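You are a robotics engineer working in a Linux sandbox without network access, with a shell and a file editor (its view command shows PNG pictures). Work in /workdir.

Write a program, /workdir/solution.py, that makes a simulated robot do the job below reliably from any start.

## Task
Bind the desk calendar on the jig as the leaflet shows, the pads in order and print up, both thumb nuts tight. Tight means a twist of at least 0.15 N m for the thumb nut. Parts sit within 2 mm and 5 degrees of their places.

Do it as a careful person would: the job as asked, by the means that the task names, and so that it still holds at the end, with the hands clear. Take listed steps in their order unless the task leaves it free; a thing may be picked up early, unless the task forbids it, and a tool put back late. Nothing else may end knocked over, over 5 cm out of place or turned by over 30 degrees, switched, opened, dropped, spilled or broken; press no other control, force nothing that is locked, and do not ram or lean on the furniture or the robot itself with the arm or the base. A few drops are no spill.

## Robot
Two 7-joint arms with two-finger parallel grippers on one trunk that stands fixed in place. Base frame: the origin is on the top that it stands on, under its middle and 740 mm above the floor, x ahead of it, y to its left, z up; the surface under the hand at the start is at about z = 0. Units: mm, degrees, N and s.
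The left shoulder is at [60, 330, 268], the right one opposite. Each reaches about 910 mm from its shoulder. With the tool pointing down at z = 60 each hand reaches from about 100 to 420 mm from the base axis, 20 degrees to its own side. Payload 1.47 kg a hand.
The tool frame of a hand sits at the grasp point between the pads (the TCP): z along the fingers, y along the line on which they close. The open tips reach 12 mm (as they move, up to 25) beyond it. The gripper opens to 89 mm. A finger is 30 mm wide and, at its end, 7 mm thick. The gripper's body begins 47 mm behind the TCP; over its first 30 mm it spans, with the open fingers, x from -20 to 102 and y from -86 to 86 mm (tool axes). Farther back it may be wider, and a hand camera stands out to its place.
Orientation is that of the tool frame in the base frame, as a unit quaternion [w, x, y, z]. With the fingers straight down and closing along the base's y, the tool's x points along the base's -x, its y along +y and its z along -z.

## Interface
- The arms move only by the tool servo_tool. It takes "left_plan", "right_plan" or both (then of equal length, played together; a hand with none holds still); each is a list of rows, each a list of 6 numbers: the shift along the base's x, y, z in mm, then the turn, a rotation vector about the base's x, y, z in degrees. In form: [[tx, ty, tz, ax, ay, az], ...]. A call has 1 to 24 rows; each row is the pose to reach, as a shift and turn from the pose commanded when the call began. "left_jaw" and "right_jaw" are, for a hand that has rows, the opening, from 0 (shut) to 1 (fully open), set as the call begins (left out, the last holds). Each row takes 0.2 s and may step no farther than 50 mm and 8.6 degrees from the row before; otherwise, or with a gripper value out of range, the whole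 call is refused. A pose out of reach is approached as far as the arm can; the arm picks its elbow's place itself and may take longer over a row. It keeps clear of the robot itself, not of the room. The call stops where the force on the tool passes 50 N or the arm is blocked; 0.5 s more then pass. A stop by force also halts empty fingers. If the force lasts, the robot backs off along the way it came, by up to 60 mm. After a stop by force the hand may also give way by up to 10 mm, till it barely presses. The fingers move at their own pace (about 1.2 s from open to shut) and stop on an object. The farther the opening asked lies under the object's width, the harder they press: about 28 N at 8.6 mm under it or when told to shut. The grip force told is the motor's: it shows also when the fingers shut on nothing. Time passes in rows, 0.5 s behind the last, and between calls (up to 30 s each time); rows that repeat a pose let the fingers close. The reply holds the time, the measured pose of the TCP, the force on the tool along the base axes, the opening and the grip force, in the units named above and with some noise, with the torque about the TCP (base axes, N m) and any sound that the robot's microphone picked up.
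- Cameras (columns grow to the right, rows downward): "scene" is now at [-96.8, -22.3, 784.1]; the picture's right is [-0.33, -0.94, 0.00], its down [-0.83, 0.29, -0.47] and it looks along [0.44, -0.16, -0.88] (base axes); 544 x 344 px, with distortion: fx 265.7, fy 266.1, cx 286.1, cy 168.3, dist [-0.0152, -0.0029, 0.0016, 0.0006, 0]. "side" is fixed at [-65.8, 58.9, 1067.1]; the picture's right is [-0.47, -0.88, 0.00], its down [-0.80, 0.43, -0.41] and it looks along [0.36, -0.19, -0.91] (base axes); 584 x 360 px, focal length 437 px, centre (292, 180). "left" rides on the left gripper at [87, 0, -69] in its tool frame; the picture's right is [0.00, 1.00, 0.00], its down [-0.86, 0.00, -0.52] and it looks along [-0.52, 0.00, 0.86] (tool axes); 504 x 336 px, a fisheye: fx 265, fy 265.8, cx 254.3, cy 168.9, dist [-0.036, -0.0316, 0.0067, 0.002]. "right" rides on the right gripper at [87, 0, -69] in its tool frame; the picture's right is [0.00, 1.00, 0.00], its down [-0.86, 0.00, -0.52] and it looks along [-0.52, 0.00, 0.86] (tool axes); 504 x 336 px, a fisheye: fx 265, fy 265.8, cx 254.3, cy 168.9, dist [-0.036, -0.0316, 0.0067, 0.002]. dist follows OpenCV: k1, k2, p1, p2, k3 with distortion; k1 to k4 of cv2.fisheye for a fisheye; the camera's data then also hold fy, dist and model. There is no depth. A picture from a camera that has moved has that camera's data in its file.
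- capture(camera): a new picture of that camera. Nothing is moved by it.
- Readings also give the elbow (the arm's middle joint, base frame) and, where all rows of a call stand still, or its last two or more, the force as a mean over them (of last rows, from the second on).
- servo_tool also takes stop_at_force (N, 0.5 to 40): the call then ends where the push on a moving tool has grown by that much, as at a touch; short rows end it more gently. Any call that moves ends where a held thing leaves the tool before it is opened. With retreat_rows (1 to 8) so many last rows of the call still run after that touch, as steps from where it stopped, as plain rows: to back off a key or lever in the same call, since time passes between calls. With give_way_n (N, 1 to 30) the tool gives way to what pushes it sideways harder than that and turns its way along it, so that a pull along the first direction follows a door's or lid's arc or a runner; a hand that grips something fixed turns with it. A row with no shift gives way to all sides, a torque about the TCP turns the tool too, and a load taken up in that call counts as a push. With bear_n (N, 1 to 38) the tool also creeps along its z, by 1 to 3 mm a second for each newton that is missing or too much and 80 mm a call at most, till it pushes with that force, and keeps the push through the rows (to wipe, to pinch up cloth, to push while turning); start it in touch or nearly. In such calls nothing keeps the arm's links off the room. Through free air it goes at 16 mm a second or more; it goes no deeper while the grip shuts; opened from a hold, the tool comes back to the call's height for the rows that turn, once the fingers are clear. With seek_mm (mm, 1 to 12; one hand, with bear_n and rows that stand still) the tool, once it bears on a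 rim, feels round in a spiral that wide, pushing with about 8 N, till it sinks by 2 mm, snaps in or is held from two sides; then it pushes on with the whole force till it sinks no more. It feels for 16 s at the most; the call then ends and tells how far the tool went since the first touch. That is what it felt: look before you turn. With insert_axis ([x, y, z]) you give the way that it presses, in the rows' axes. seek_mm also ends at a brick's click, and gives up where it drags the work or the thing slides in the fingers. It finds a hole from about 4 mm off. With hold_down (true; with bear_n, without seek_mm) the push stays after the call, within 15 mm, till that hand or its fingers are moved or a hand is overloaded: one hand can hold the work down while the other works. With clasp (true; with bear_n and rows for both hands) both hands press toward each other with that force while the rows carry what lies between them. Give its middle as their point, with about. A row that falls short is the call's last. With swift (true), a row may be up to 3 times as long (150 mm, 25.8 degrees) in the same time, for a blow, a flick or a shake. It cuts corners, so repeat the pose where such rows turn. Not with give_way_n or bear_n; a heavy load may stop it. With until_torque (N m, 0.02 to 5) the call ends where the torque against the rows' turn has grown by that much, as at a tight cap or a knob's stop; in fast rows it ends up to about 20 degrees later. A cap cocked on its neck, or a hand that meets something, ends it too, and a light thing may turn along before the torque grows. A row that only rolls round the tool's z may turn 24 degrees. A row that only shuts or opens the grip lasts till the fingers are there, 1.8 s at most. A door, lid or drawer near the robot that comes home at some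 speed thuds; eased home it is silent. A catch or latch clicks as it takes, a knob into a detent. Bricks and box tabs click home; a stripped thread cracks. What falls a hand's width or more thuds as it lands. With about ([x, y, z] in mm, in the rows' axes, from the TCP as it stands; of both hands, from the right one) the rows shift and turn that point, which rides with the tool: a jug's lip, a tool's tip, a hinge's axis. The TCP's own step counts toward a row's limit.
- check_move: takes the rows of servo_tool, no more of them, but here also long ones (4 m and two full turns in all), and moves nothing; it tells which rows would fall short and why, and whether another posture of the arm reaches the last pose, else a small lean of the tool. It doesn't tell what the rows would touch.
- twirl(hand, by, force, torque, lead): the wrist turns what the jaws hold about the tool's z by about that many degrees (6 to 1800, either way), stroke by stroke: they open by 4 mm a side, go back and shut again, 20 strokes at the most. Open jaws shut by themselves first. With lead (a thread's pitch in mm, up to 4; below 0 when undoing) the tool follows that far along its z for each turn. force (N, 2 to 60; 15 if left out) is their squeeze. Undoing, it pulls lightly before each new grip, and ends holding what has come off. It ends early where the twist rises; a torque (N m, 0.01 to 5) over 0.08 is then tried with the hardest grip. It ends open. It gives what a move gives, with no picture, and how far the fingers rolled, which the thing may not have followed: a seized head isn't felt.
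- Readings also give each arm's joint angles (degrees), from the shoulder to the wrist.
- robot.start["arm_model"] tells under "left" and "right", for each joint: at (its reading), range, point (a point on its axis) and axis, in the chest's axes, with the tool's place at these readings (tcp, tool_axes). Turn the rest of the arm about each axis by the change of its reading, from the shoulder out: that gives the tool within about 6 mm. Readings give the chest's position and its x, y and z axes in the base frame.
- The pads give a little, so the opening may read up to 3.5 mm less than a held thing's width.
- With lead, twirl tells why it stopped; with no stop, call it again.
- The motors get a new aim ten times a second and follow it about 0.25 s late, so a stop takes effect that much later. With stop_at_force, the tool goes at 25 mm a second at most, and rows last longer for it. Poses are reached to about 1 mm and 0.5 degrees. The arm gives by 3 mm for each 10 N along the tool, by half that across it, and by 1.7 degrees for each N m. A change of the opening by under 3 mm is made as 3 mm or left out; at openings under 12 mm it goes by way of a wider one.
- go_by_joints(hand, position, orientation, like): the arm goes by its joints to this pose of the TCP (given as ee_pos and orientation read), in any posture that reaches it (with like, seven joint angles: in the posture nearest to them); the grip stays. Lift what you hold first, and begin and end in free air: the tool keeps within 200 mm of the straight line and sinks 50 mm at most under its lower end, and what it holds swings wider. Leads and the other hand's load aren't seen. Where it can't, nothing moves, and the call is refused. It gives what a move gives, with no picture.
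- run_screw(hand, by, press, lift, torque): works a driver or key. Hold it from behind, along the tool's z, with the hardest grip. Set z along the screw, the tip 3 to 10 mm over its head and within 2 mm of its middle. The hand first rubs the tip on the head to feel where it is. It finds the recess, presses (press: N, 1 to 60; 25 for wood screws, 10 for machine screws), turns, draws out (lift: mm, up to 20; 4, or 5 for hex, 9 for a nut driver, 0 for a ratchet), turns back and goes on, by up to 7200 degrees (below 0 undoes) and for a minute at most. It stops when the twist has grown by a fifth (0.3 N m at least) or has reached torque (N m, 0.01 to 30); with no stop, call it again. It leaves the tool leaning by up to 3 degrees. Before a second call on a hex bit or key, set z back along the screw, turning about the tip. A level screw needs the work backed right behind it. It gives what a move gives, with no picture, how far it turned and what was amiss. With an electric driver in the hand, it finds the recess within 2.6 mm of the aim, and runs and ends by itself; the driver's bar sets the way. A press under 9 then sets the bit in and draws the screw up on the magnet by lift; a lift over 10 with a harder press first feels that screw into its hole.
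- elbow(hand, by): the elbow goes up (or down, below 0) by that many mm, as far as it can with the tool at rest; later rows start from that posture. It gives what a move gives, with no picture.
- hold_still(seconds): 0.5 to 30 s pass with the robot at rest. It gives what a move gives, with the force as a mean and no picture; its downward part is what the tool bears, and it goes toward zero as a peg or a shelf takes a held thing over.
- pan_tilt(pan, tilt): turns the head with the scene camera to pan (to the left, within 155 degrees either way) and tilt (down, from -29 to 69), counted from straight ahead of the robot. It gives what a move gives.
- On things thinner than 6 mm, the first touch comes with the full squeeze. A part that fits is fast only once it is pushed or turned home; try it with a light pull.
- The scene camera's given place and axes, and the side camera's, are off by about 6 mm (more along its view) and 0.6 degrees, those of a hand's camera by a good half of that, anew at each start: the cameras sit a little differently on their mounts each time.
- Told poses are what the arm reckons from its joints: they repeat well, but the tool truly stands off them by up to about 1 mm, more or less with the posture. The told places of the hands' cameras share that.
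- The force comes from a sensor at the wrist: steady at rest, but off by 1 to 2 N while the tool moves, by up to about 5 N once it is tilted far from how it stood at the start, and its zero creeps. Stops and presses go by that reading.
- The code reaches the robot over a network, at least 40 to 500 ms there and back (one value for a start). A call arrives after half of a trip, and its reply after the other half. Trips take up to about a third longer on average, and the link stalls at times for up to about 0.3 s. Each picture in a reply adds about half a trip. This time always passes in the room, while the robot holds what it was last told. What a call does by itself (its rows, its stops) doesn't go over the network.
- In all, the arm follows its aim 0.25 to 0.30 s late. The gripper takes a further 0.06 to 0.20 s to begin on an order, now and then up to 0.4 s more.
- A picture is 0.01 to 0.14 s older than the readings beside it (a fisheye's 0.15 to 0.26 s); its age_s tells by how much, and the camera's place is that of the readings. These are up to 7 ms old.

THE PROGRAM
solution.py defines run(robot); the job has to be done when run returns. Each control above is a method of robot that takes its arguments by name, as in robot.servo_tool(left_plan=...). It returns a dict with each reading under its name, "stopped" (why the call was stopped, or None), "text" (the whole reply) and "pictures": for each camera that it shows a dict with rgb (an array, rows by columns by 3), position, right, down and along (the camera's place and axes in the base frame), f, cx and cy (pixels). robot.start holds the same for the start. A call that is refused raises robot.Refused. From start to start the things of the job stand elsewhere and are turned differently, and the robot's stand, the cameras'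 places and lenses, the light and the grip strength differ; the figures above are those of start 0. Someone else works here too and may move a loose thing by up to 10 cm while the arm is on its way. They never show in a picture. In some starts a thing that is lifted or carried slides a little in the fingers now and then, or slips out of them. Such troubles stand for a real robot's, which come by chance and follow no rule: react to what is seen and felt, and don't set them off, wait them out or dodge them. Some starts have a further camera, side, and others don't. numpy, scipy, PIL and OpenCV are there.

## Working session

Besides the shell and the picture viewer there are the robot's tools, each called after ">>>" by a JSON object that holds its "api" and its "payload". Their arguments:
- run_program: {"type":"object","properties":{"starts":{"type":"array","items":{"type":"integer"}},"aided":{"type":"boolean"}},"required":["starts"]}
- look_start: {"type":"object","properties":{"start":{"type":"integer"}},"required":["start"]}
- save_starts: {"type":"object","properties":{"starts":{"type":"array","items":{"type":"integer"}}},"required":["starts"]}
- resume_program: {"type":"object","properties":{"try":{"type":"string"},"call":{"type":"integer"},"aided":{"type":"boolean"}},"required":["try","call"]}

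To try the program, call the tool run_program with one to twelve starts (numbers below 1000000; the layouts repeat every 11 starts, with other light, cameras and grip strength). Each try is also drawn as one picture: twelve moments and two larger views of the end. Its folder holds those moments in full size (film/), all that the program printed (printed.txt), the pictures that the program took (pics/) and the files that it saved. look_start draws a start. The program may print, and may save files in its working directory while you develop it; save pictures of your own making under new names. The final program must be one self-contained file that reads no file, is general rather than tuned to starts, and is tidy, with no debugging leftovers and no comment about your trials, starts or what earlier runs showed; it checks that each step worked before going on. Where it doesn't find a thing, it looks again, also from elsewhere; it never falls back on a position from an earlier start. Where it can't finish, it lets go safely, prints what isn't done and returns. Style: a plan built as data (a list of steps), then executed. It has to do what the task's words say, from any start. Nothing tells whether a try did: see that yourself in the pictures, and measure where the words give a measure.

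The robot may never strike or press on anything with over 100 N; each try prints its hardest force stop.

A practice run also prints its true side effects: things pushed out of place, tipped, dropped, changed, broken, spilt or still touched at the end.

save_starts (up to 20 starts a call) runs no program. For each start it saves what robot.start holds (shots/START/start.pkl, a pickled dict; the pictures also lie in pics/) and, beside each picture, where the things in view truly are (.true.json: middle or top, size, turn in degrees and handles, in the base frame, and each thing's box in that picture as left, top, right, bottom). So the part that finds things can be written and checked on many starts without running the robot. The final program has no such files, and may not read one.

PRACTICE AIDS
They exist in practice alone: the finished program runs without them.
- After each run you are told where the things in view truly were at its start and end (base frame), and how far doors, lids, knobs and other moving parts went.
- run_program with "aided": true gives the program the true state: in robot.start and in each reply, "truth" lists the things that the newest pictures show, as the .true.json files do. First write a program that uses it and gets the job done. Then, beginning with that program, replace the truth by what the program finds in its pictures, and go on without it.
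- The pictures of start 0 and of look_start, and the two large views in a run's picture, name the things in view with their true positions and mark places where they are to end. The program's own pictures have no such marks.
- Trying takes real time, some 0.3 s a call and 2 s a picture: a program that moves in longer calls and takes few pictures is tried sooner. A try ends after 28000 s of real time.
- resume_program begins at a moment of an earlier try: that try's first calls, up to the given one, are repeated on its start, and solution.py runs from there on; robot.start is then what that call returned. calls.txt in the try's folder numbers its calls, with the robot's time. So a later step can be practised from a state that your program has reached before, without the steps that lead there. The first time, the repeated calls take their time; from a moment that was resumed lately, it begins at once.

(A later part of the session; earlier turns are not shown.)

>>> {"api": "run_program", "payload": {"starts": [0], "aided": true}}

```text
start 0: the program ran to its end; ended at 48 s after 41 calls; force stops 0; side effects: none; picture: runs/002_start0/film.png
truly, at the start (base frame, mm): back board middle [345.0, -456.0, 19.0], turned -83.0 degrees; orange pad middle [241.0, 215.0, 20.0], turned -91.0 degrees; yellow pad middle [437.0, -444.0, 20.0], turned -83.0 degrees; pink pad middle [427.0, 212.0, 20.0], turned -91.0 degrees; blue pad middle [252.0, -467.0, 20.0], turned -83.0 degrees; green cover middle [334.0, 214.0, 19.0], turned -91.0 degrees; walnut header bar middle [205.0, -90.0, 5.0], turned -87.0 degrees; binding post middle [384.0, -262.0, 25.0], turned -76.0 degrees; binding post middle [393.0, -104.0, 25.0], turned 145.0 degrees; thumb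 nut middle [114.0, -30.0, 7.0], turned 180.0 degrees; thumb nut middle [275.0, 21.0, 7.0], turned -56.0 degrees; leaflet middle [591.0, -110.0, 133.0], turned -90.0 degrees; pad board middle [345.0, -456.0, 9.0], turned -83.0 degrees; pad board middle [334.0, 214.0, 9.0], turned -91.0 degrees; pocket notebook middle [597.0, -580.0, 6.0], turned -86.0 degrees
truly, at the end (base frame, mm): back board middle [345.0, -456.0, 19.0], turned -83.0 degrees; orange pad middle [241.0, 215.0, 20.0], turned -91.0 degrees; yellow pad middle [437.0, -444.0, 20.0], turned -83.0 degrees; pink pad middle [427.0, 212.0, 20.0], turned -91.0 degrees; blue pad middle [252.0, -467.0, 20.0], turned -83.0 degrees; green cover middle [334.0, 214.0, 19.0], turned -91.0 degrees; walnut header bar middle [205.0, -90.0, 5.0], turned -87.0 degrees; binding post middle [384.0, -262.0, 25.0], turned -76.0 degrees; binding post middle [393.0, -104.0, 25.0], turned 145.0 degrees; thumb nut middle [114.0, -30.0, 7.0], turned 180.0 degrees; thumb nut middle [275.0, 21.0, 7.0], turned -56.0 degrees; pad board middle [334.0, 214.0, 9.0], turned -91.0 degrees; pad board middle [345.0, -456.0, 9.0], turned -83.0 degrees; twine ball middle [627.0, 390.0, 37.0], turned -86.0 degrees; pocket notebook middle [597.0, -580.0, 6.0], turned -86.0 degrees; leaflet middle [591.0, -110.0, 133.0], turned -90.0 degrees
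ures'] taken
move left [ 517.2 -250.   136. ] [518.0, -249.7, 136.5] None [] 29.6 [50.3, 52.4, 11.6, 59.5, -33.1, 59.4, -108.8]
['stopped', 'text', 'taken', 'truth', 'pictures'] taken
move left [ 330 -100  250] [329.2, -100.3, 249.3] None [] 32.6 [34.1, 7.0, 25.3, 105.8, -3.5, 67.8, -119.7]
['stopped', 'text', 'taken', 'truth', 'pictures'] taken
move left [ 320 -180  120] [320.8, -180.1, 120.2] None [] 34.8 [44.1, 27.9, 22.0, 99.9, -12.6, 54.9, -108.6]
['stopped', 'text', 'taken', 'truth', 'pictures'] taken
move left [ 320 -180   75] [320.1, -180.2, 75.3] None [] 36.4 [44.3, 31.6, 21.3, 102.4, -14.4, 48.5, -107.4]
['stopped', 'text', 'taken', 'truth', 'pictures'] taken
move left [ 393 -104   75] [392.3, -103.7, 74.6] None [] 38.4 [33.4, 27.2, 20.8, 109.4, -12.7, 45.6, -119.1]
['stopped', 'text', 'taken', 'truth', 'pictures'] taken
move left [275  21  50] [274.9, 20.1, 50.0] None [] 41.3 [28.6, 3.2, 26.4, 147.9, -3.3, 29.5, -122.2]
['stopped', 'text', 'taken', 'truth', 'pictures'] taken
move left [275  21 100] [275.6, 21.8, 99.3] None [] 43.7 [28.8, -5.9, 26.6, 146.5, 3.9, 38.9, -127.8]
move left [334 214 120] [333.0, 213.9, 120.2] None [] 45.8 [18.7, -25.0, 4.4, 160.2, 3.0, 44.5, -159.4]
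['stopped', 'text', 'taken', 'truth', 'pictures'] taken
move left [241 215  60] [302.9, 214.2, 99.5] stopped in row 3 (left hand): the arm was blocked; the commanded pose is now the measured one [] 47.5 [20.5, -28.4, 5.8, 166.7, 4.0, 41.6, -157.5]
['stopped', 'text', 'taken', 'truth', 'pictures'] taken
time: 47.5
left_ee_pos: [302.9, 214.2, 99.5]
left_orientation: [0.001, 0.002, 1.0, 0.001]
left_force: [-0.1, -0.1, -0.1]
left_moment: [0.02, -0.02, 0.0]
left_opening: 89.0
left_grip_force: 0.1
left_joint angles: [20.5, -28.4, 5.8, 166.7, 4.0, 41.6, -157.5]
left_elbow: [-28.9, 358.1, 550.9]
right_ee_pos: [363.9, -534.5, 355.2]
right_orientation: [0.0, 0.0, 1.0, 0.0]
right_force: [0.0, -0.1, -0.2]
right_moment: [0.02, -0.02, 0.01]
right_opening: 89.0
right_grip_force: 0.0
right_joint angles: [-56.5, -22.9, 17.8, 117.3, 6.8, 84.6, 139.3]
right_elbow: [36.2, -265.0, 557.1]
left joints allow a turn about the tool's z of: [70.0, -360.0]
the left forearm leant on something, up to 35 N
chest position: [0.0, -0.0, 268.0]
chest axes: [[1.0, 0.0, 0.0001], [0.0, 1.0, 0.0003], [-0.0001, -0.0003, 1.0]]
head pan, tilt: [-19.4, 62.0]
hardest press of base, trunk or arm so far: 35 N
stops so far: 1
stopped in row 3 (left hand): the arm was blocked; the commanded pose is now the measured one
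```

```bash
cd /workdir; ls runs/002_start0 runs/002_start0/pics; cat runs/002_start0/printed.txt | grep -v taken | head -20; cat runs/002_start0/calls.txt | head -5
cat > tile.py <<'E'
import sys
from PIL import Image
sc=float(sys.argv[1]); n=int(sys.argv[2]); rot=int(sys.argv[3])
ims=[Image.open(f).convert('RGB').rotate(rot) for f in sys.argv[4:]]
ims=[im.resize((int(im.width*sc),int(im.height*sc)),Image.LANCZOS) for im in ims]
w=max(i.width for i in ims);h=max(i.height for i in ims)
r=(len(ims)+n-1)//n
M=Image.new('RGB',(w*n,h*r))
for k,im in enumerate(ims): M.paste(im,((k%n)*w,(k//n)*h))
M.save('/tmp/m.png')
E
```

```text
runs/002_start0:
calls.txt
film
film.png
pics
printed.txt
solution.py

runs/002_start0/pics:
000_left.json
000_left.png
000_right.json
000_right.png
000_scene.json
000_scene.png
000_side.json
000_side.png
002_left.json
002_left.png
004_left.json
004_left.png
007_left.json
007_left.png
009_left.json
009_left.png
011_left.json
011_left.png
014_left.json
014_left.png
016_left.json
016_left.png
018_left.json
018_left.png
021_left.json
021_left.png
023_left.json
023_left.png
026_left.json
026_left.png
028_left.json
028_left.png
030_left.json
030_left.png
033_left.json
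033_left.png
035_left.json
035_left.png
037_left.json
037_left.png
040_left.json
040_left.png
042_left.json
042_left.png
046_left.json
046_left.png
048_left.json
048_left.png
move left [ 463.1 -110.   274.6] [463.3, -110.1, 275.4] None [] 1.4 [40.9, 13.2, 14.0, 98.3, -25.8, 57.6, -113.9]
move left [611.6  30.  265.6] [611.7, 29.6, 264.7] None [] 3.8 [24.7, 15.8, 8.1, 97.9, -19.0, 48.3, -137.7]
move left [611.6 -60.  265.6] [612.1, -58.8, 266.2] None [] 5.6 [31.9, 26.8, 9.6, 81.5, -23.0, 56.1, -130.0]
move left [ 611.6 -160.   265.6] [610.9, -161.0, 265.0] None [] 7.5 [41.8, 45.9, 9.6, 50.7, -25.5, 69.2, -126.3]
move left [ 611.6 -250.   265.6] [610.3, -189.5, 264.8] None [] 9.4 [47.2, 61.9, 6.5, 22.3, -23.3, 80.9, -129.8]
move left [564.4  30.  200.8] [564.0, 29.3, 200.8] None [] 13.0 [26.4, 12.0, 7.9, 113.5, -23.6, 37.4, -129.4]
move left [564.4 -60.  200.8] [564.6, -59.1, 201.0] None [] 15.5 [33.2, 22.4, 9.9, 98.3, -27.4, 45.3, -121.3]
move left [ 564.4 -160.   200.8] [564.4, -160.5, 200.5] None [] 17.5 [41.3, 37.8, 11.0, 74.3, -29.0, 56.3, -117.0]
move left [ 564.4 -250.   200.8] [562.5, -248.7, 202.3] None [] 19.4 [52.8, 66.9, 8.2, 23.0, -26.6, 77.4, -121.9]
move left [517.2  30.  136. ] [519.2, 27.7, 135.2] None [] 23.3 [29.1, 12.2, 6.9, 124.4, -33.1, 28.2, -117.1]
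move left [517.2 -60.  136. ] [516.8, -58.5, 136.8] None [] 25.9 [35.2, 21.5, 9.6, 110.2, -33.8, 36.6, -110.9]
move left [ 517.2 -160.   136. ] [517.1, -160.3, 134.9] None [] 27.9 [42.6, 35.4, 11.3, 88.5, -33.9, 46.8, -107.4]
move left [ 517.2 -250.   136. ] [518.0, -249.7, 136.5] None [] 29.6 [50.3, 52.4, 11.6, 59.5, -33.1, 59.4, -108.8]
move left [ 330 -100  250] [329.2, -100.3, 249.3] None [] 32.6 [34.1, 7.0, 25.3, 105.8, -3.5, 67.8, -119.7]
move left [ 320 -180  120] [320.8, -180.1, 120.2] None [] 34.8 [44.1, 27.9, 22.0, 99.9, -12.6, 54.9, -108.6]
move left [ 320 -180   75] [320.1, -180.2, 75.3] None [] 36.4 [44.3, 31.6, 21.3, 102.4, -14.4, 48.5, -107.4]
move left [ 393 -104   75] [392.3, -103.7, 74.6] None [] 38.4 [33.4, 27.2, 20.8, 109.4, -12.7, 45.6, -119.1]
move left [275  21  50] [274.9, 20.1, 50.0] None [] 41.3 [28.6, 3.2, 26.4, 147.9, -3.3, 29.5, -122.2]
move left [275  21 100] [275.6, 21.8, 99.3] None [] 43.7 [28.8, -5.9, 26.6, 146.5, 3.9, 38.9, -127.8]
move left [334 214 120] [333.0, 213.9, 120.2] None [] 45.8 [18.7, -25.0, 4.4, 160.2, 3.0, 44.5, -159.4]
1 1.4 s servo_tool
2 1.7 s capture
3 3.8 s servo_tool
4 4.1 s capture
5 5.6 s servo_tool
```

```bash
cd /workdir/runs/002_start0/pics; python3 ../../../tile.py 2 2 180 002_left.png 004_left.png 007_left.png 009_left.png 011_left.png 014_left.png; cp /tmp/m.png /tmp/m1.png;  python3 ../../../tile.py 2 2 180 016_left.png 018_left.png 021_left.png 023_left.png 026_left.png 028_left.png; cp /tmp/m.png /tmp/m2.png; python3 ../../../tile.py 2 2 180 030_left.png 033_left.png 035_left.png 037_left.png 040_left.png 042_left.png 046_left.png 048_left.png
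```

```text
(no output)
```

View /tmp/m1.png

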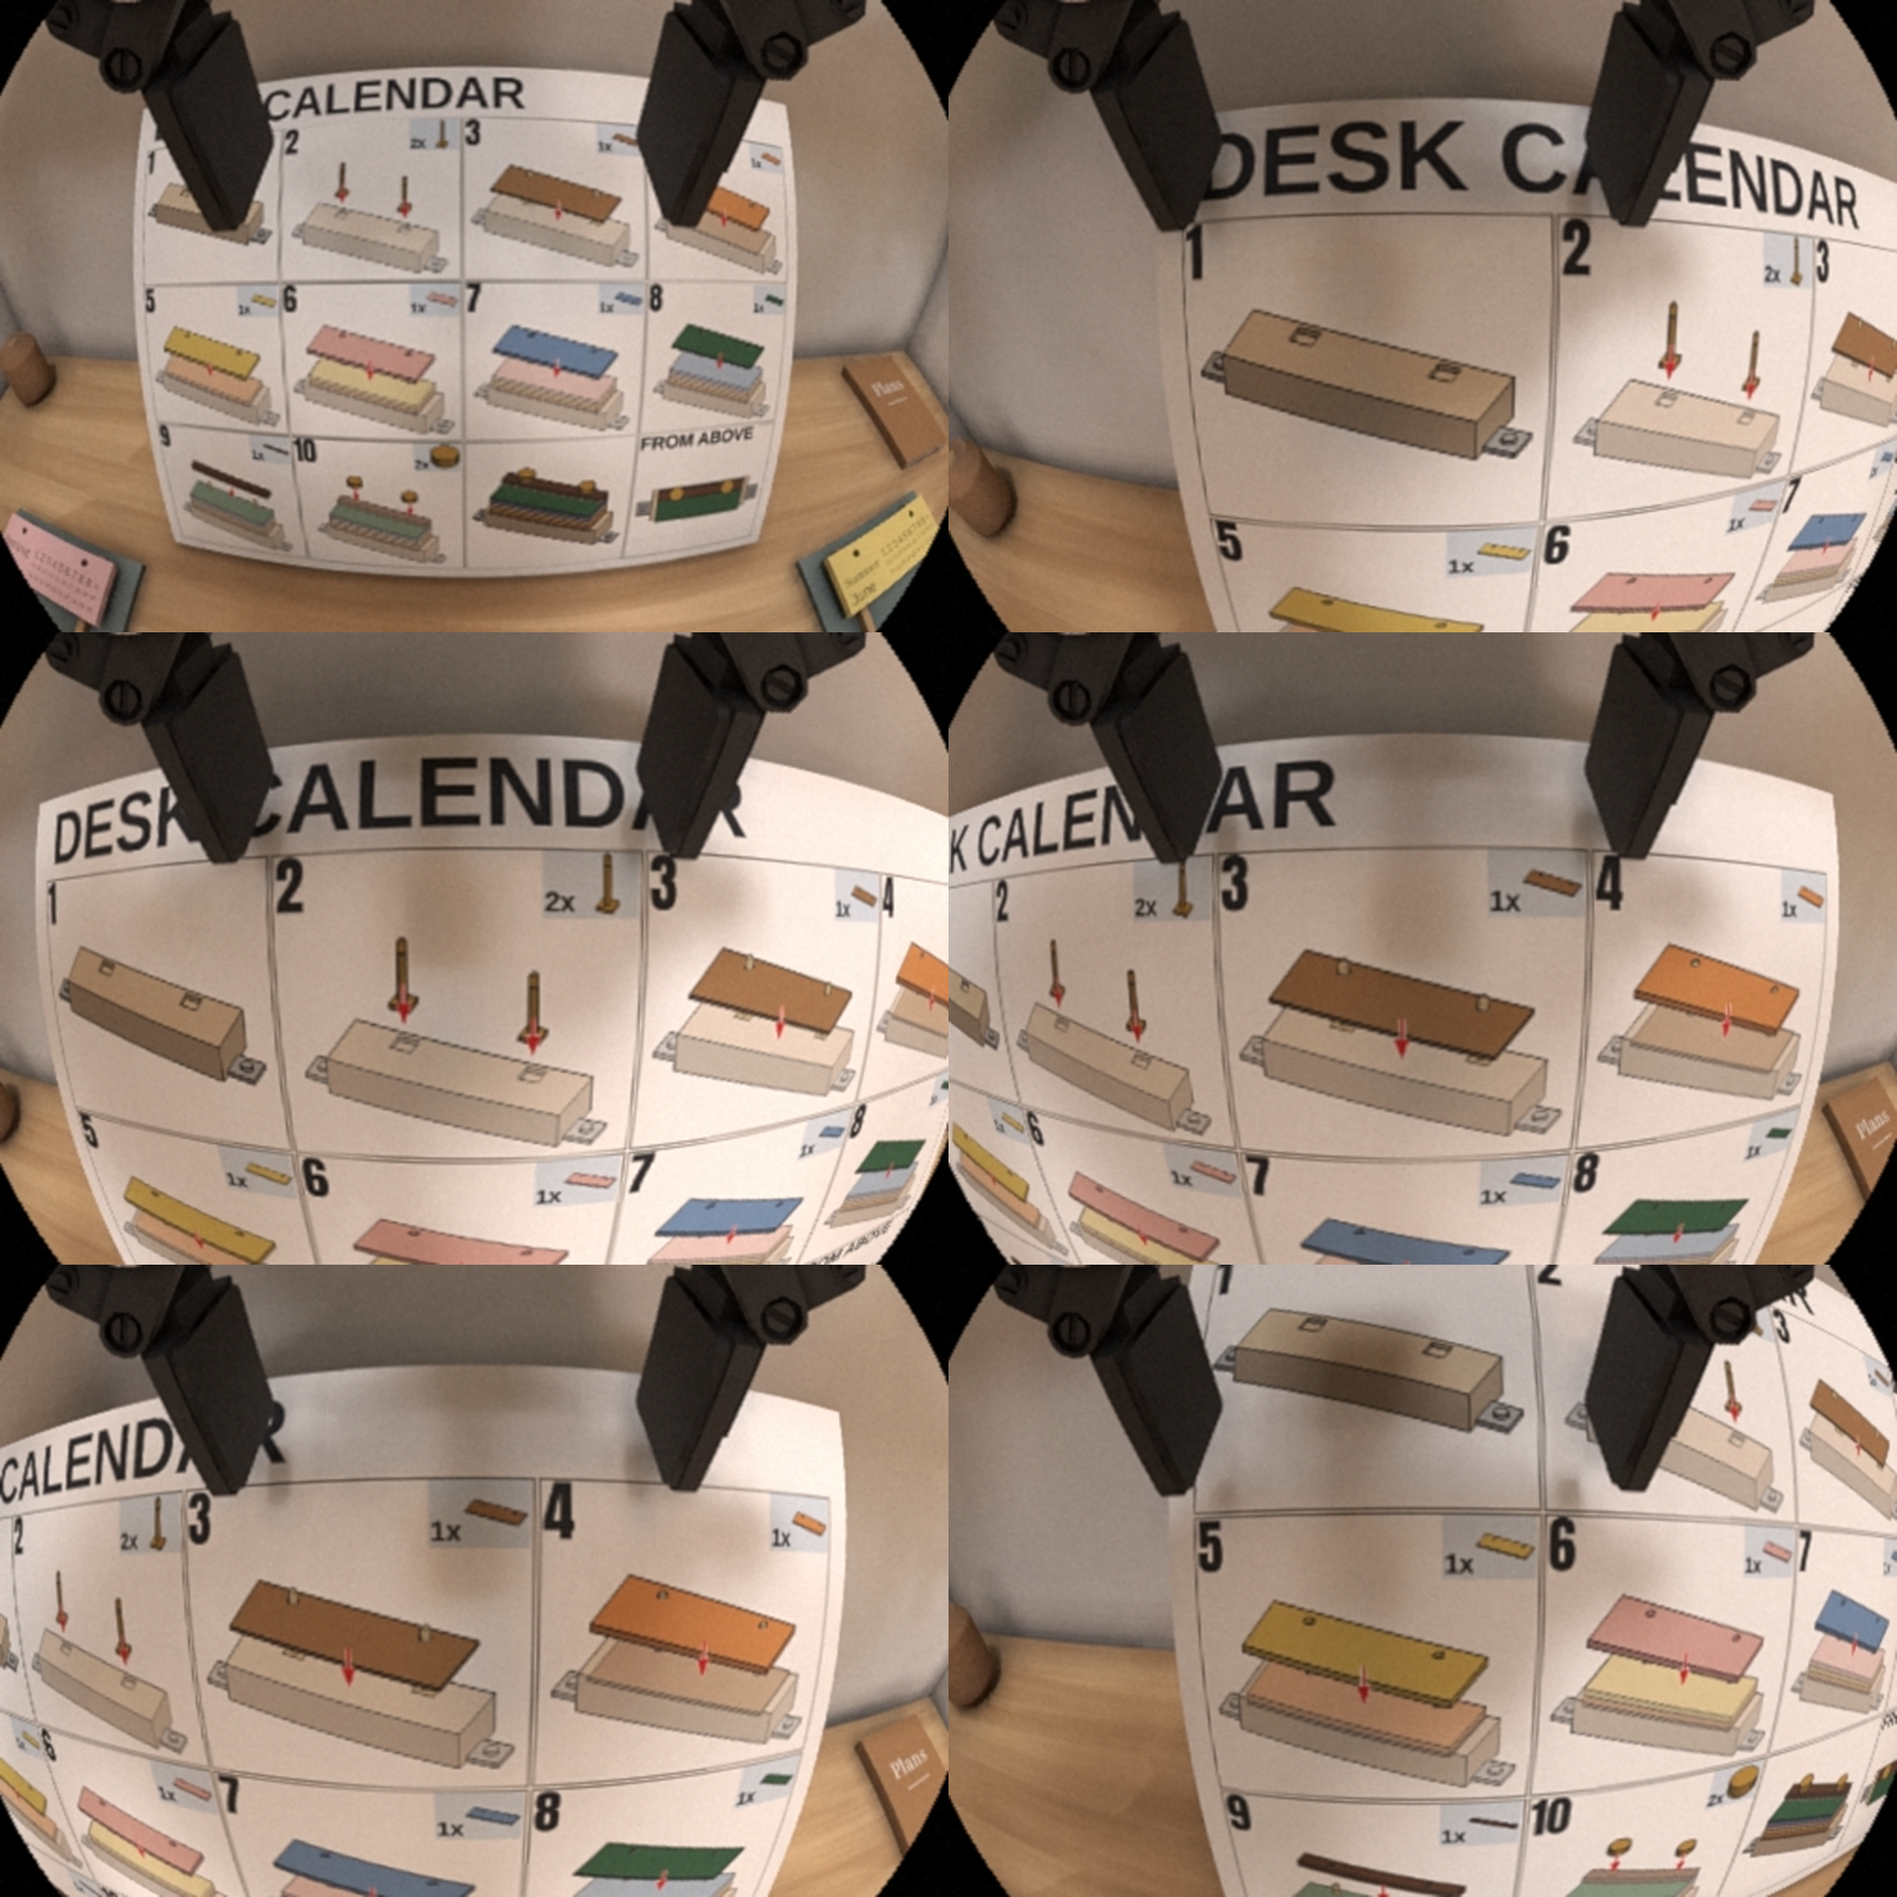

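View /tmp/m2.png

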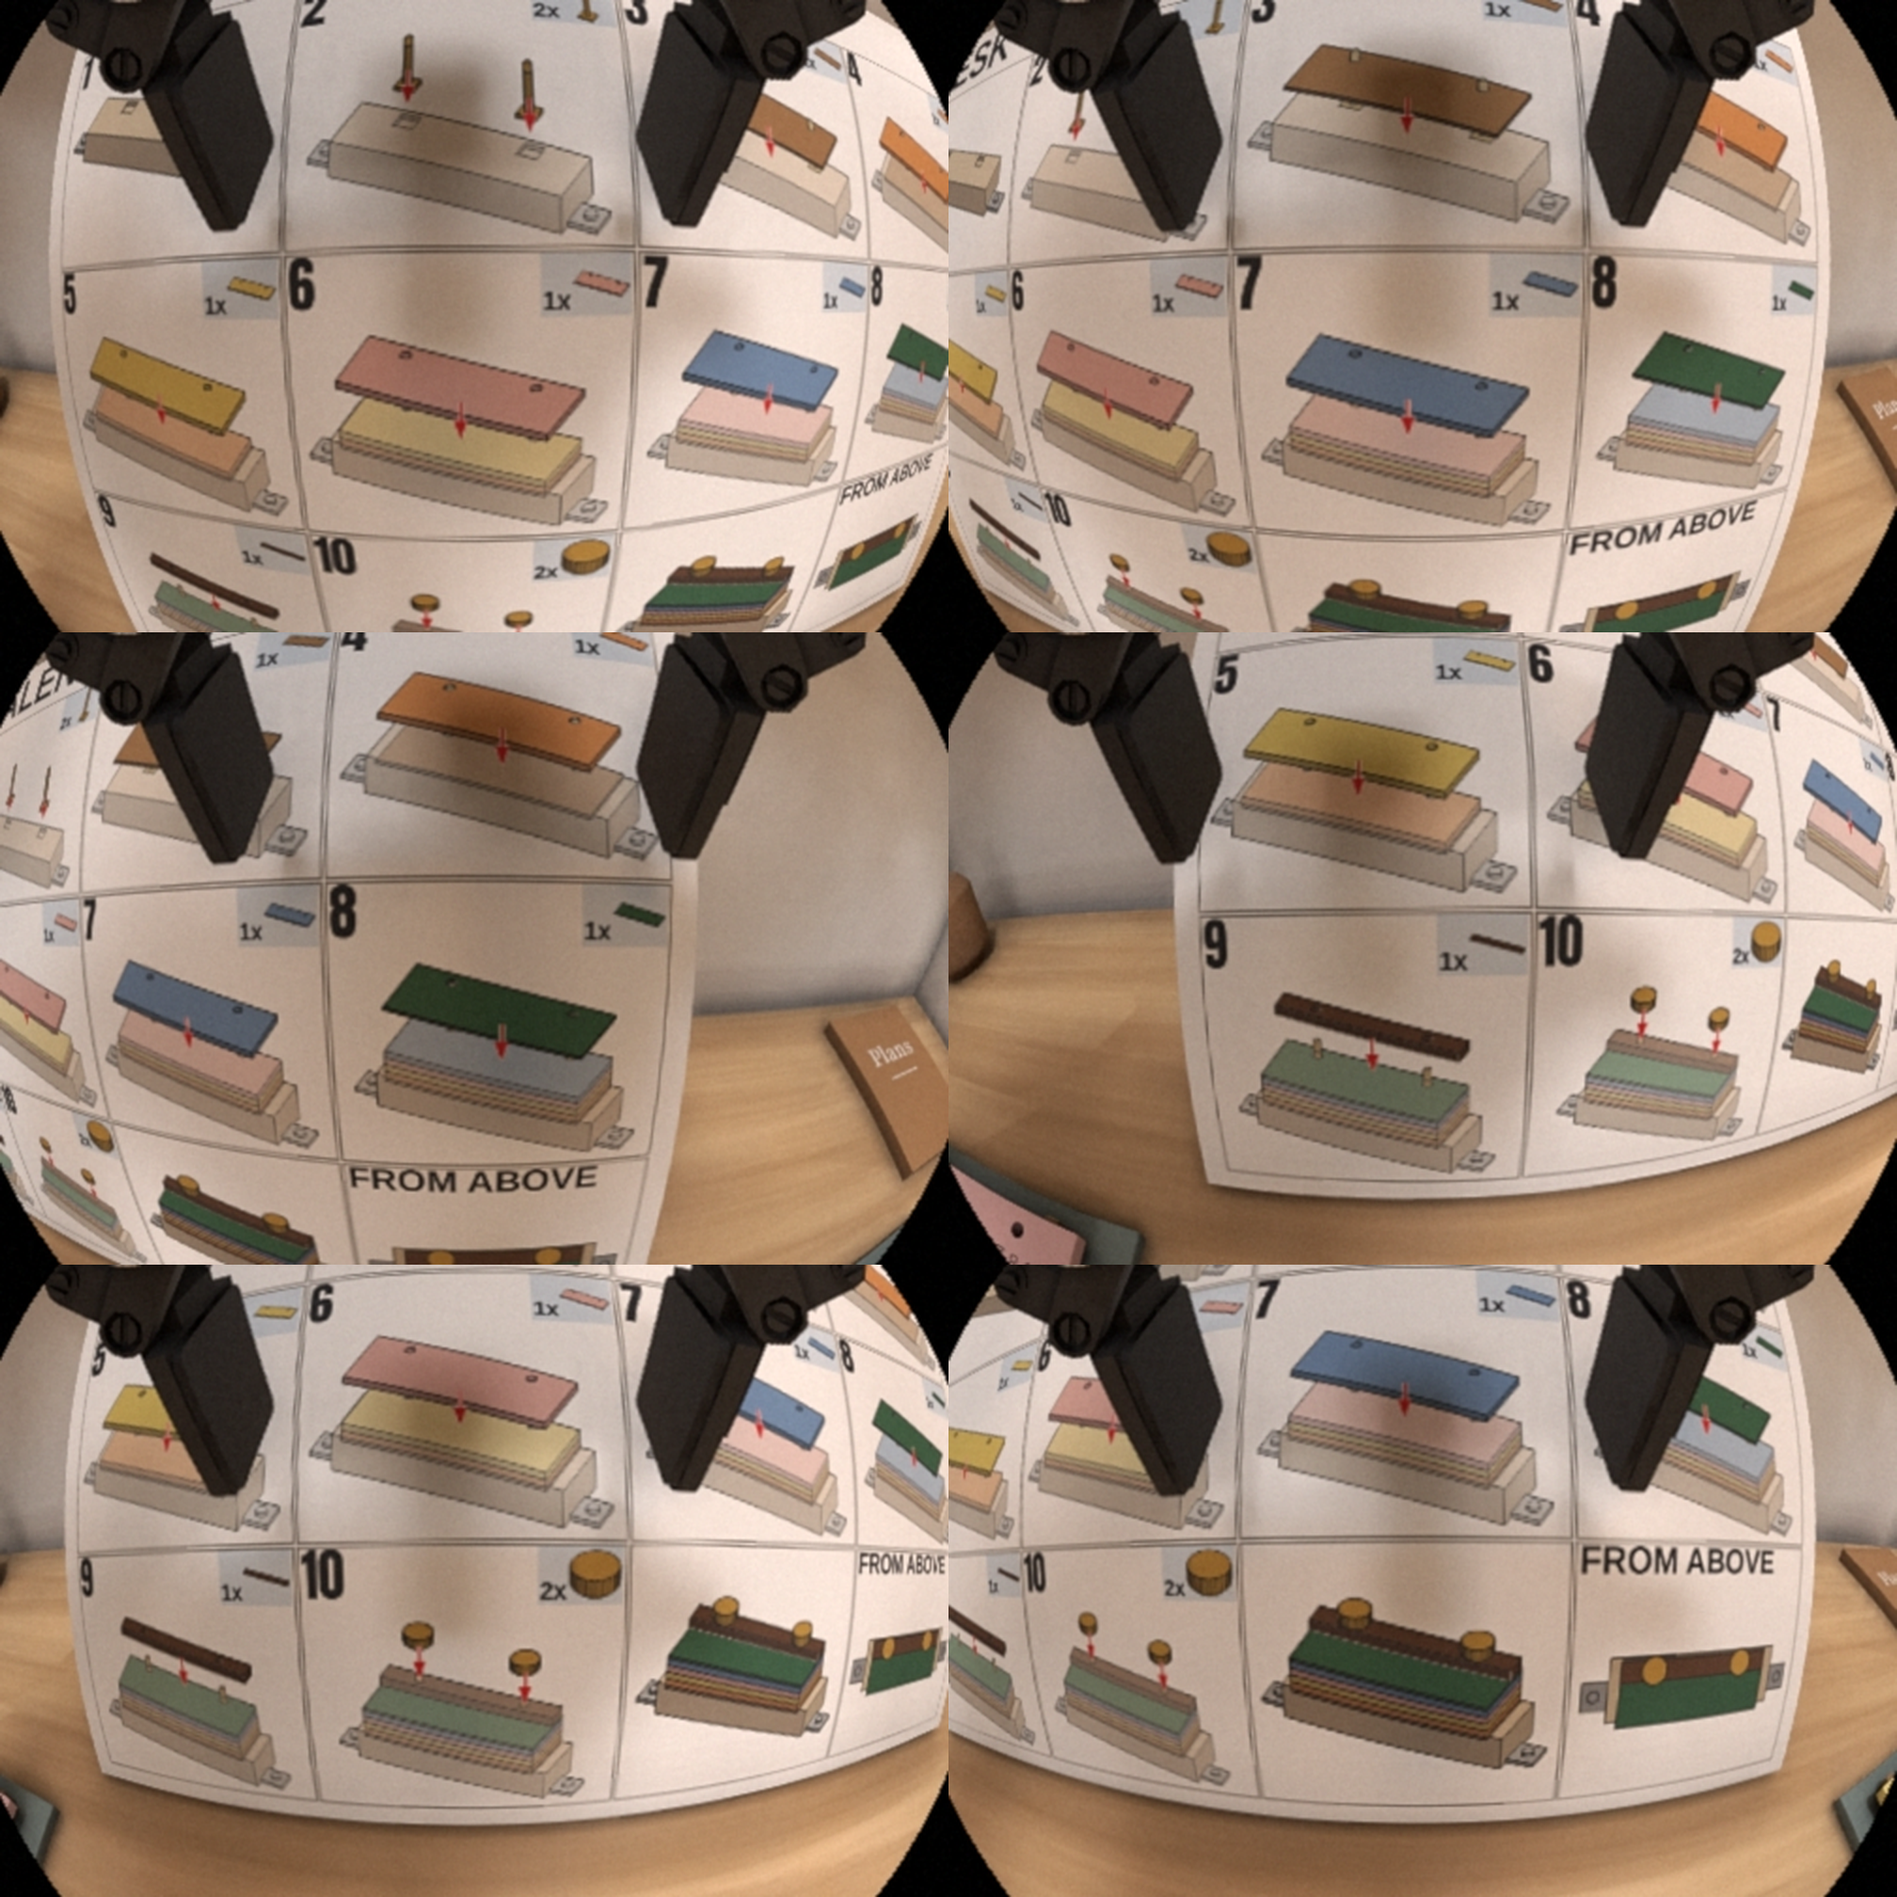

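View /tmp/m.png

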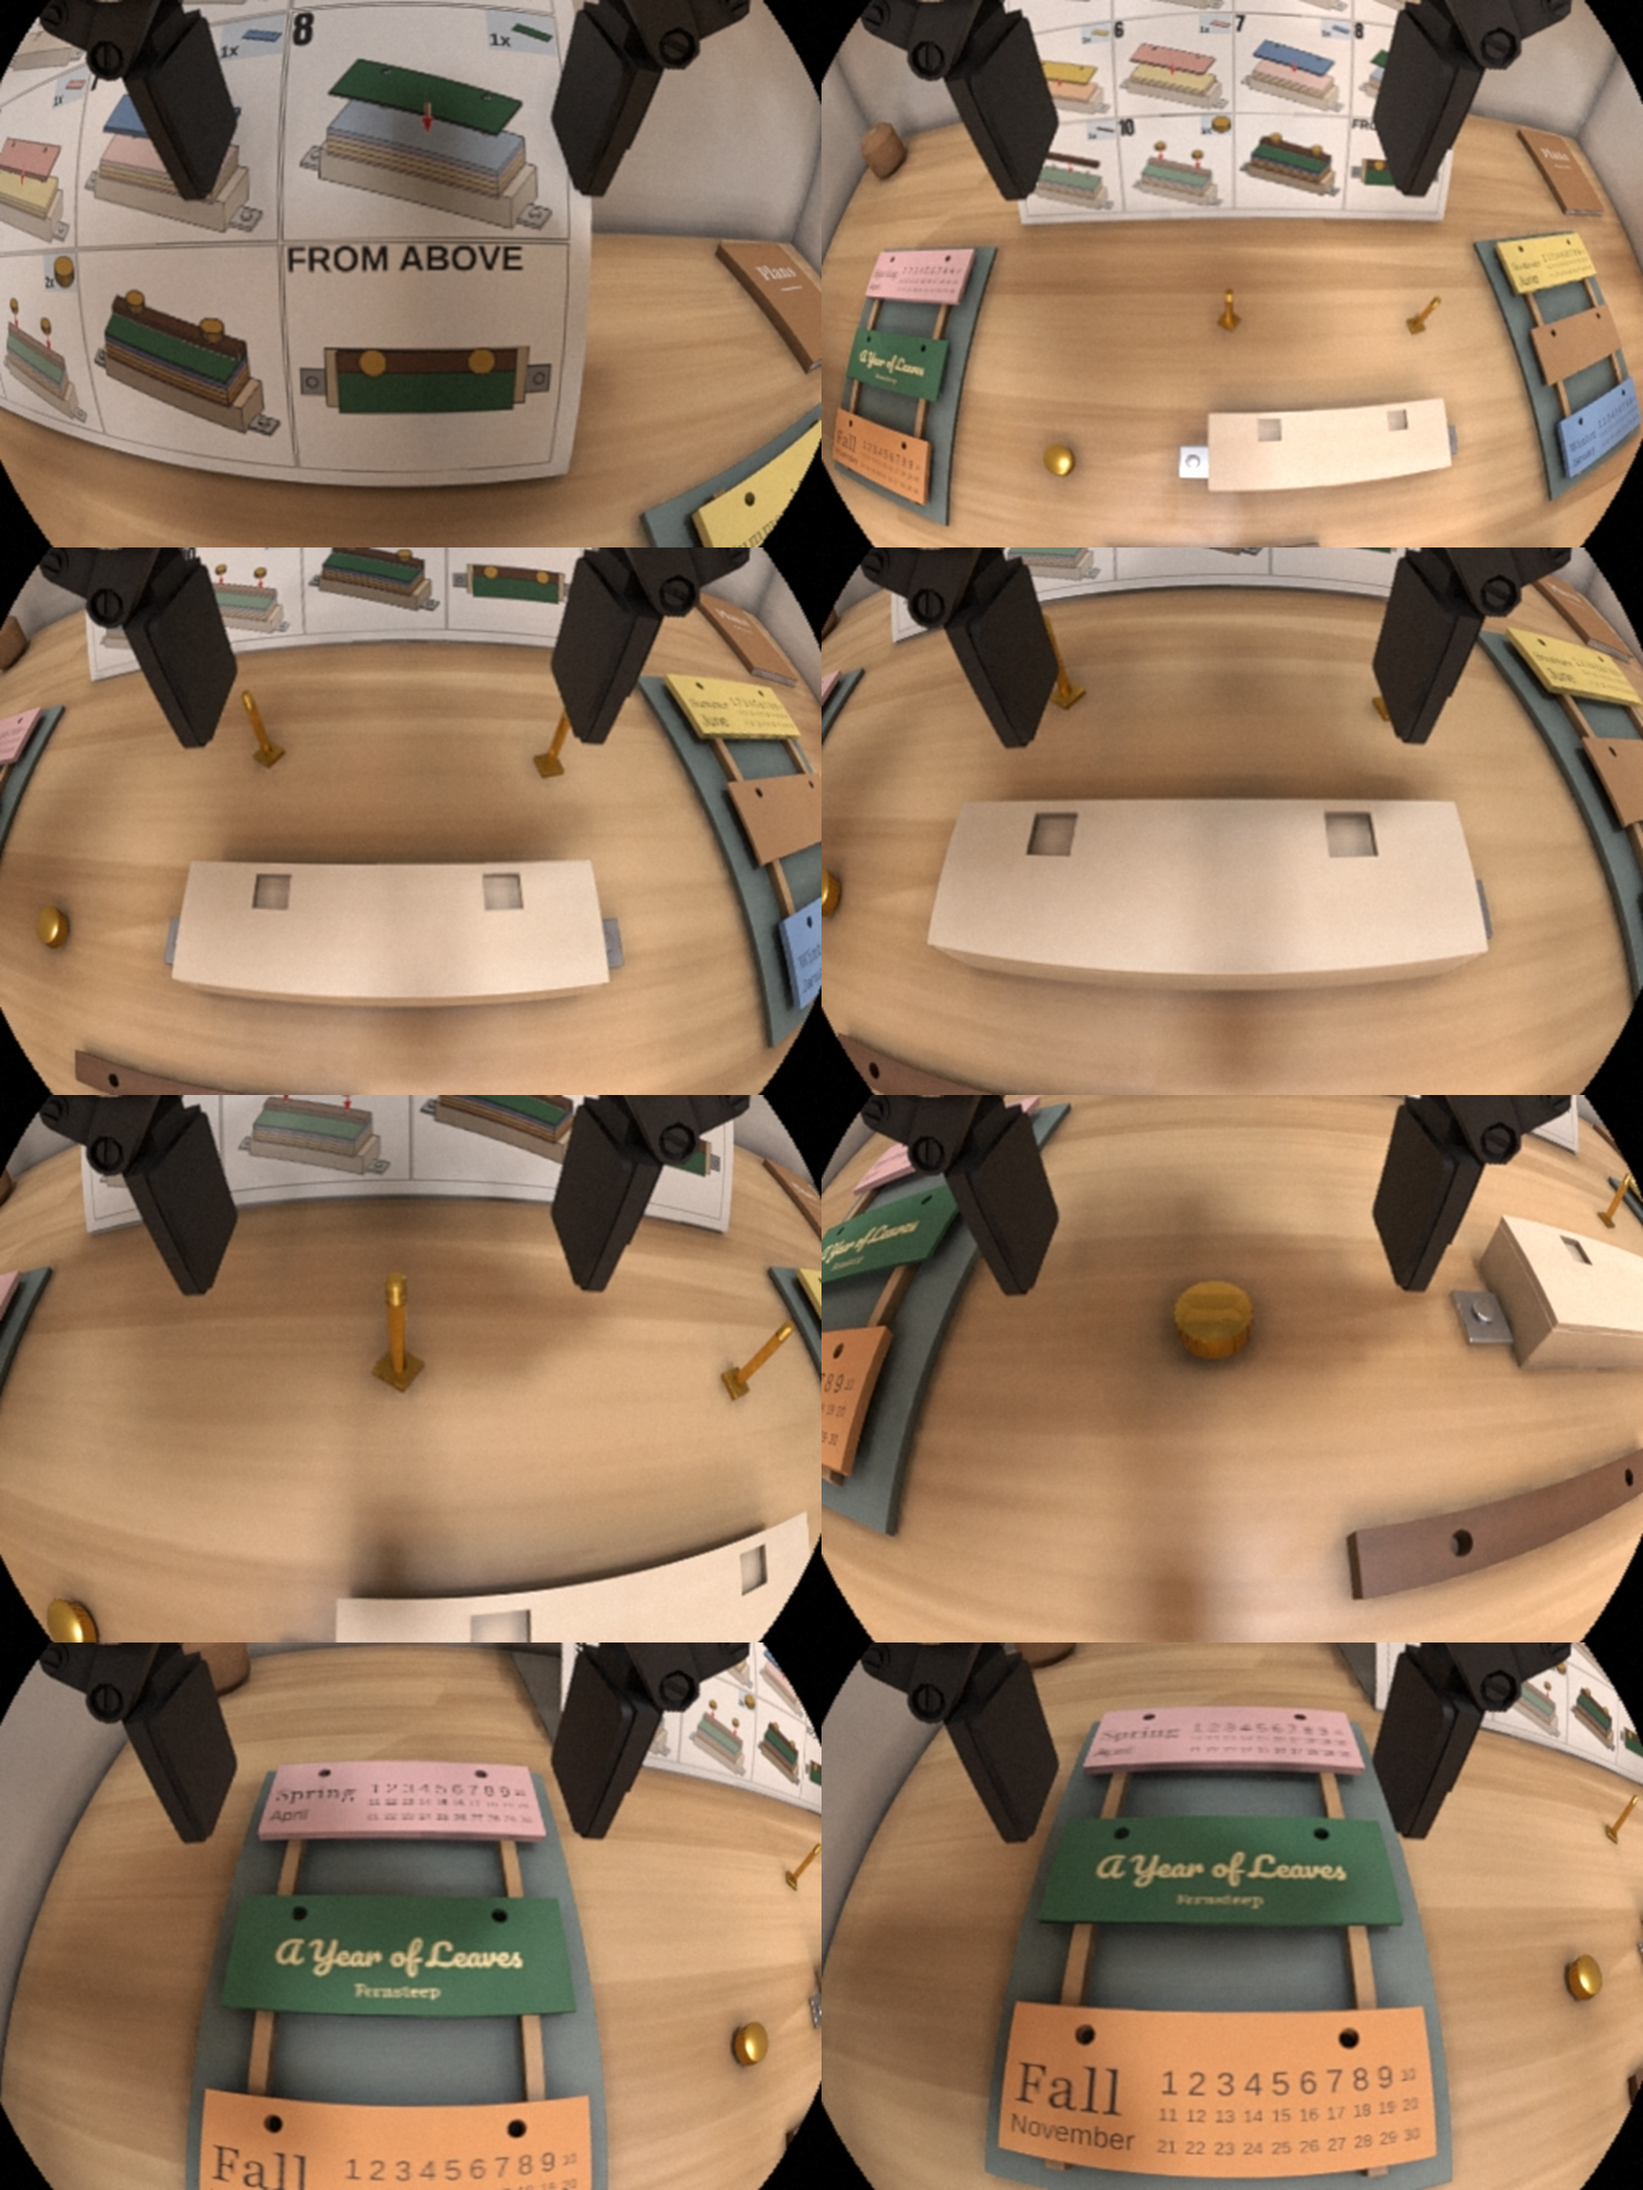

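```bash
cd /workdir/runs/002_start0; ls film; python3 -c "
from PIL import Image
im=Image.open('film.png');print(im.size); im.resize((im.width*2//3,im.height*2//3)).save('/tmp/m.png')"
```

```text
00_0s.png
01_6s.png
02_6s.png
03_13s.png
04_19s.png
05_26s.png
06_26s.png
07_33s.png
08_38s.png
09_44s.png
10_44s.png
11_48s.png
(1280, 1000)
```

View /tmp/m.png

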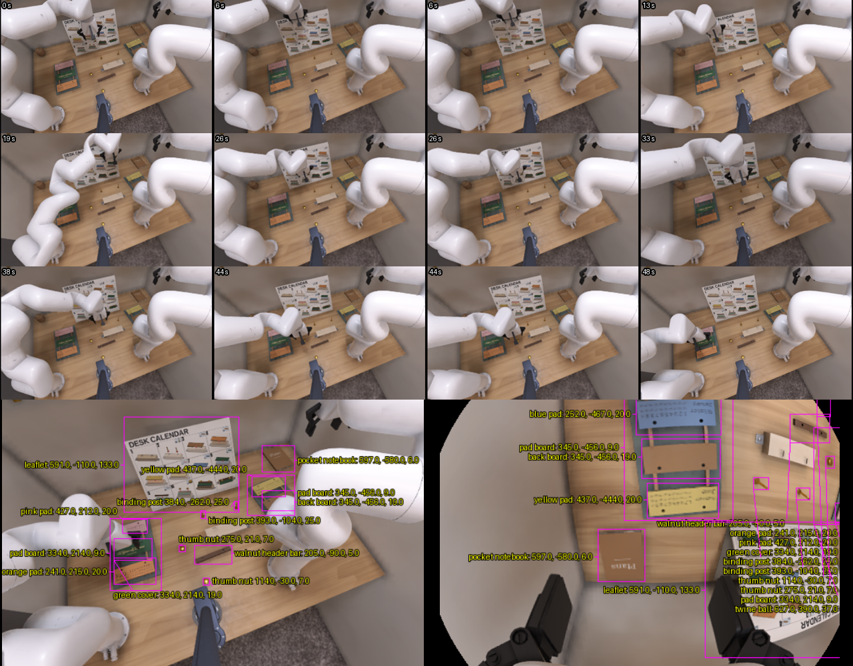

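```bash
cd /workdir; cat > kin.py <<'E'
import numpy as np,pickle
from scipy.spatial.transform import Rotation as Rot
S=pickle.load(open('/workdir/shots/0/start.pkl','rb'))
def fk(h,q,S=S):
    m=S['arm_model'][h]; R=np.eye(3); t=np.array(S['chest position'],float); pts=[];axs=[]
    for i in range(7):
        p=np.array(m['point'][i]); a=np.array(m['axis'][i]); a=a/np.linalg.norm(a)
        pts.append(R@p+t); axs.append(R@a)
        r=Rot.from_rotvec(a*np.radians(q[i]-m['at'][i])).as_matrix()
        t=t+R@(p-r@p); R=R@r
    return R@np.array(m['tcp'])+t, R@np.array(m['tool_axes']).T, np.array(pts),np.array(axs)
if __name__=='__main__':
    np.set_printoptions(precision=1,suppress=True)
    for h in('left','right'):
      for q in ([0]*7,[0,0,0,90,0,0,0],[0,0,0,180,0,0,0]):
        p,R,P,A=fk(h,q); print(h,q,p,R.T.tolist().__repr__()[:0]);print(np.c_[P,A]);print(R.T)
    p,R,P,A=fk('left',[20.5,-28.4,5.8,166.7,4.0,41.6,-157.5]);print(p,P)
    for j in range(0,181,10): print(j,np.linalg.norm(fk('left',[0,0,0,j,0,0,0])[2][4]-[60,330,268]).round(),end='; ')
E
python3 kin.py; python3 tile.py 1.5 2 0 runs/002_start0/film/11_48s.png runs/002_start0/pics/000_side.png
```

```text
left [0, 0, 0, 0, 0, 0, 0] [ -41.1  330.3 1150.3] 
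[[  60.   330.1  268.     0.     0.    -1. ]
 [  60.   330.1  268.     0.     1.     0. ]
 [  60.   330.1  561.     0.     0.    -1. ]
 [ 112.5  330.1  561.     0.     1.    -0. ]
 [  35.   330.1  903.5   -0.    -0.    -1. ]
 [  35.   330.1  903.5    0.     1.    -0. ]
 [ -41.   330.2 1000.5   -0.    -0.    -1. ]]
[[-1.  0.  0.]
 [-0. -1.  0.]
 [ 0.  0.  1.]]
left [0, 0, 0, 90, 0, 0, 0] [701.8 330.2 714.6] 
[[ 60.  330.1 268.    0.    0.   -1. ]
 [ 60.  330.1 268.    0.    1.    0. ]
 [ 60.  330.1 561.    0.    0.   -1. ]
 [112.5 330.1 561.    0.    1.   -0. ]
 [455.  330.1 638.6  -1.    0.    0. ]
 [455.  330.1 638.6   0.    1.    0. ]
 [552.  330.1 714.5  -1.   -0.    0. ]]
[[ 0.  0.  1.]
 [ 0. -1.  0.]
 [ 1.  0. -0.]]
left [0, 0, 0, 180, 0, 0, 0] [266.1 330.2 -28.3] 
[[ 60.  330.1 268.    0.    0.   -1. ]
 [ 60.  330.1 268.    0.    1.    0. ]
 [ 60.  330.1 561.    0.    0.   -1. ]
 [112.5 330.1 561.    0.    1.   -0. ]
 [190.1 330.1 218.5   0.    0.    1. ]
 [190.1 330.1 218.5   0.    1.   -0. ]
 [266.  330.1 121.5   0.   -0.    1. ]]
[[ 1. -0. -0.]
 [-0. -1. -0.]
 [-0.  0. -1.]]
right [0, 0, 0, 0, 0, 0, 0] [ -41.  -329.9 1150.3] 
[[  60.  -329.9  268.     0.     0.     1. ]
 [  60.  -329.9  268.     0.     1.     0. ]
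 [  60.  -329.9  561.1   -0.    -0.     1. ]
 [ 112.5 -329.9  561.1   -0.     1.     0. ]
 [  35.  -329.9  903.5   -0.    -0.     1. ]
 [  35.  -329.9  903.5   -0.     1.     0. ]
 [ -41.  -329.9 1000.5   -0.     0.     1. ]]
[[-1. -0. -0.]
 [ 0. -1.  0.]
 [-0.  0.  1.]]
right [0, 0, 0, 90, 0, 0, 0] [ 701.7 -329.8  714.6] 
[[  60.  -329.9  268.     0.     0.     1. ]
 [  60.  -329.9  268.     0.     1.     0. ]
 [  60.  -329.9  561.1   -0.    -0.     1. ]
 [ 112.5 -329.9  561.1   -0.     1.     0. ]
 [ 455.  -329.9  638.5    1.     0.     0. ]
 [ 455.  -329.9  638.5   -0.     1.     0. ]
 [ 551.9 -329.9  714.6    1.     0.     0. ]]
[[-0. -0.  1.]
 [ 0. -1. -0.]
 [ 1.  0.  0.]]
right [0, 0, 0, 180, 0, 0, 0] [ 266.  -329.8  -28.1] 
[[  60.  -329.9  268.     0.     0.     1. ]
 [  60.  -329.9  268.     0.     1.     0. ]
 [  60.  -329.9  561.1   -0.    -0.     1. ]
 [ 112.5 -329.9  561.1   -0.     1.     0. ]
 [ 190.  -329.9  218.6    0.    -0.    -1. ]
 [ 190.  -329.9  218.6   -0.     1.    -0. ]
 [ 266.  -329.9  121.7    0.     0.    -1. ]]
[[ 1.  0.  0.]
 [ 0. -1. -0.]
 [ 0.  0. -1.]]
[302.6 214.5  99.4] [[ 60.  330.1 268. ]
 [ 60.  330.1 268. ]
 [-70.5 378.9 525.8]
 [-29.4 357.8 550.6]
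 [232.2 243.4 346.1]
 [232.2 243.4 346.1]
 [302.5 214.3 249.2]]
0 636.0; 10 645.0; 20 649.0; 30 648.0; 40 642.0; 50 631.0; 60 615.0; 70 595.0; 80 571.0; 90 542.0; 100 509.0; 110 472.0; 120 431.0; 130 388.0; 140 342.0; 150 293.0; 160 243.0; 170 191.0; 180 139.0; 
```

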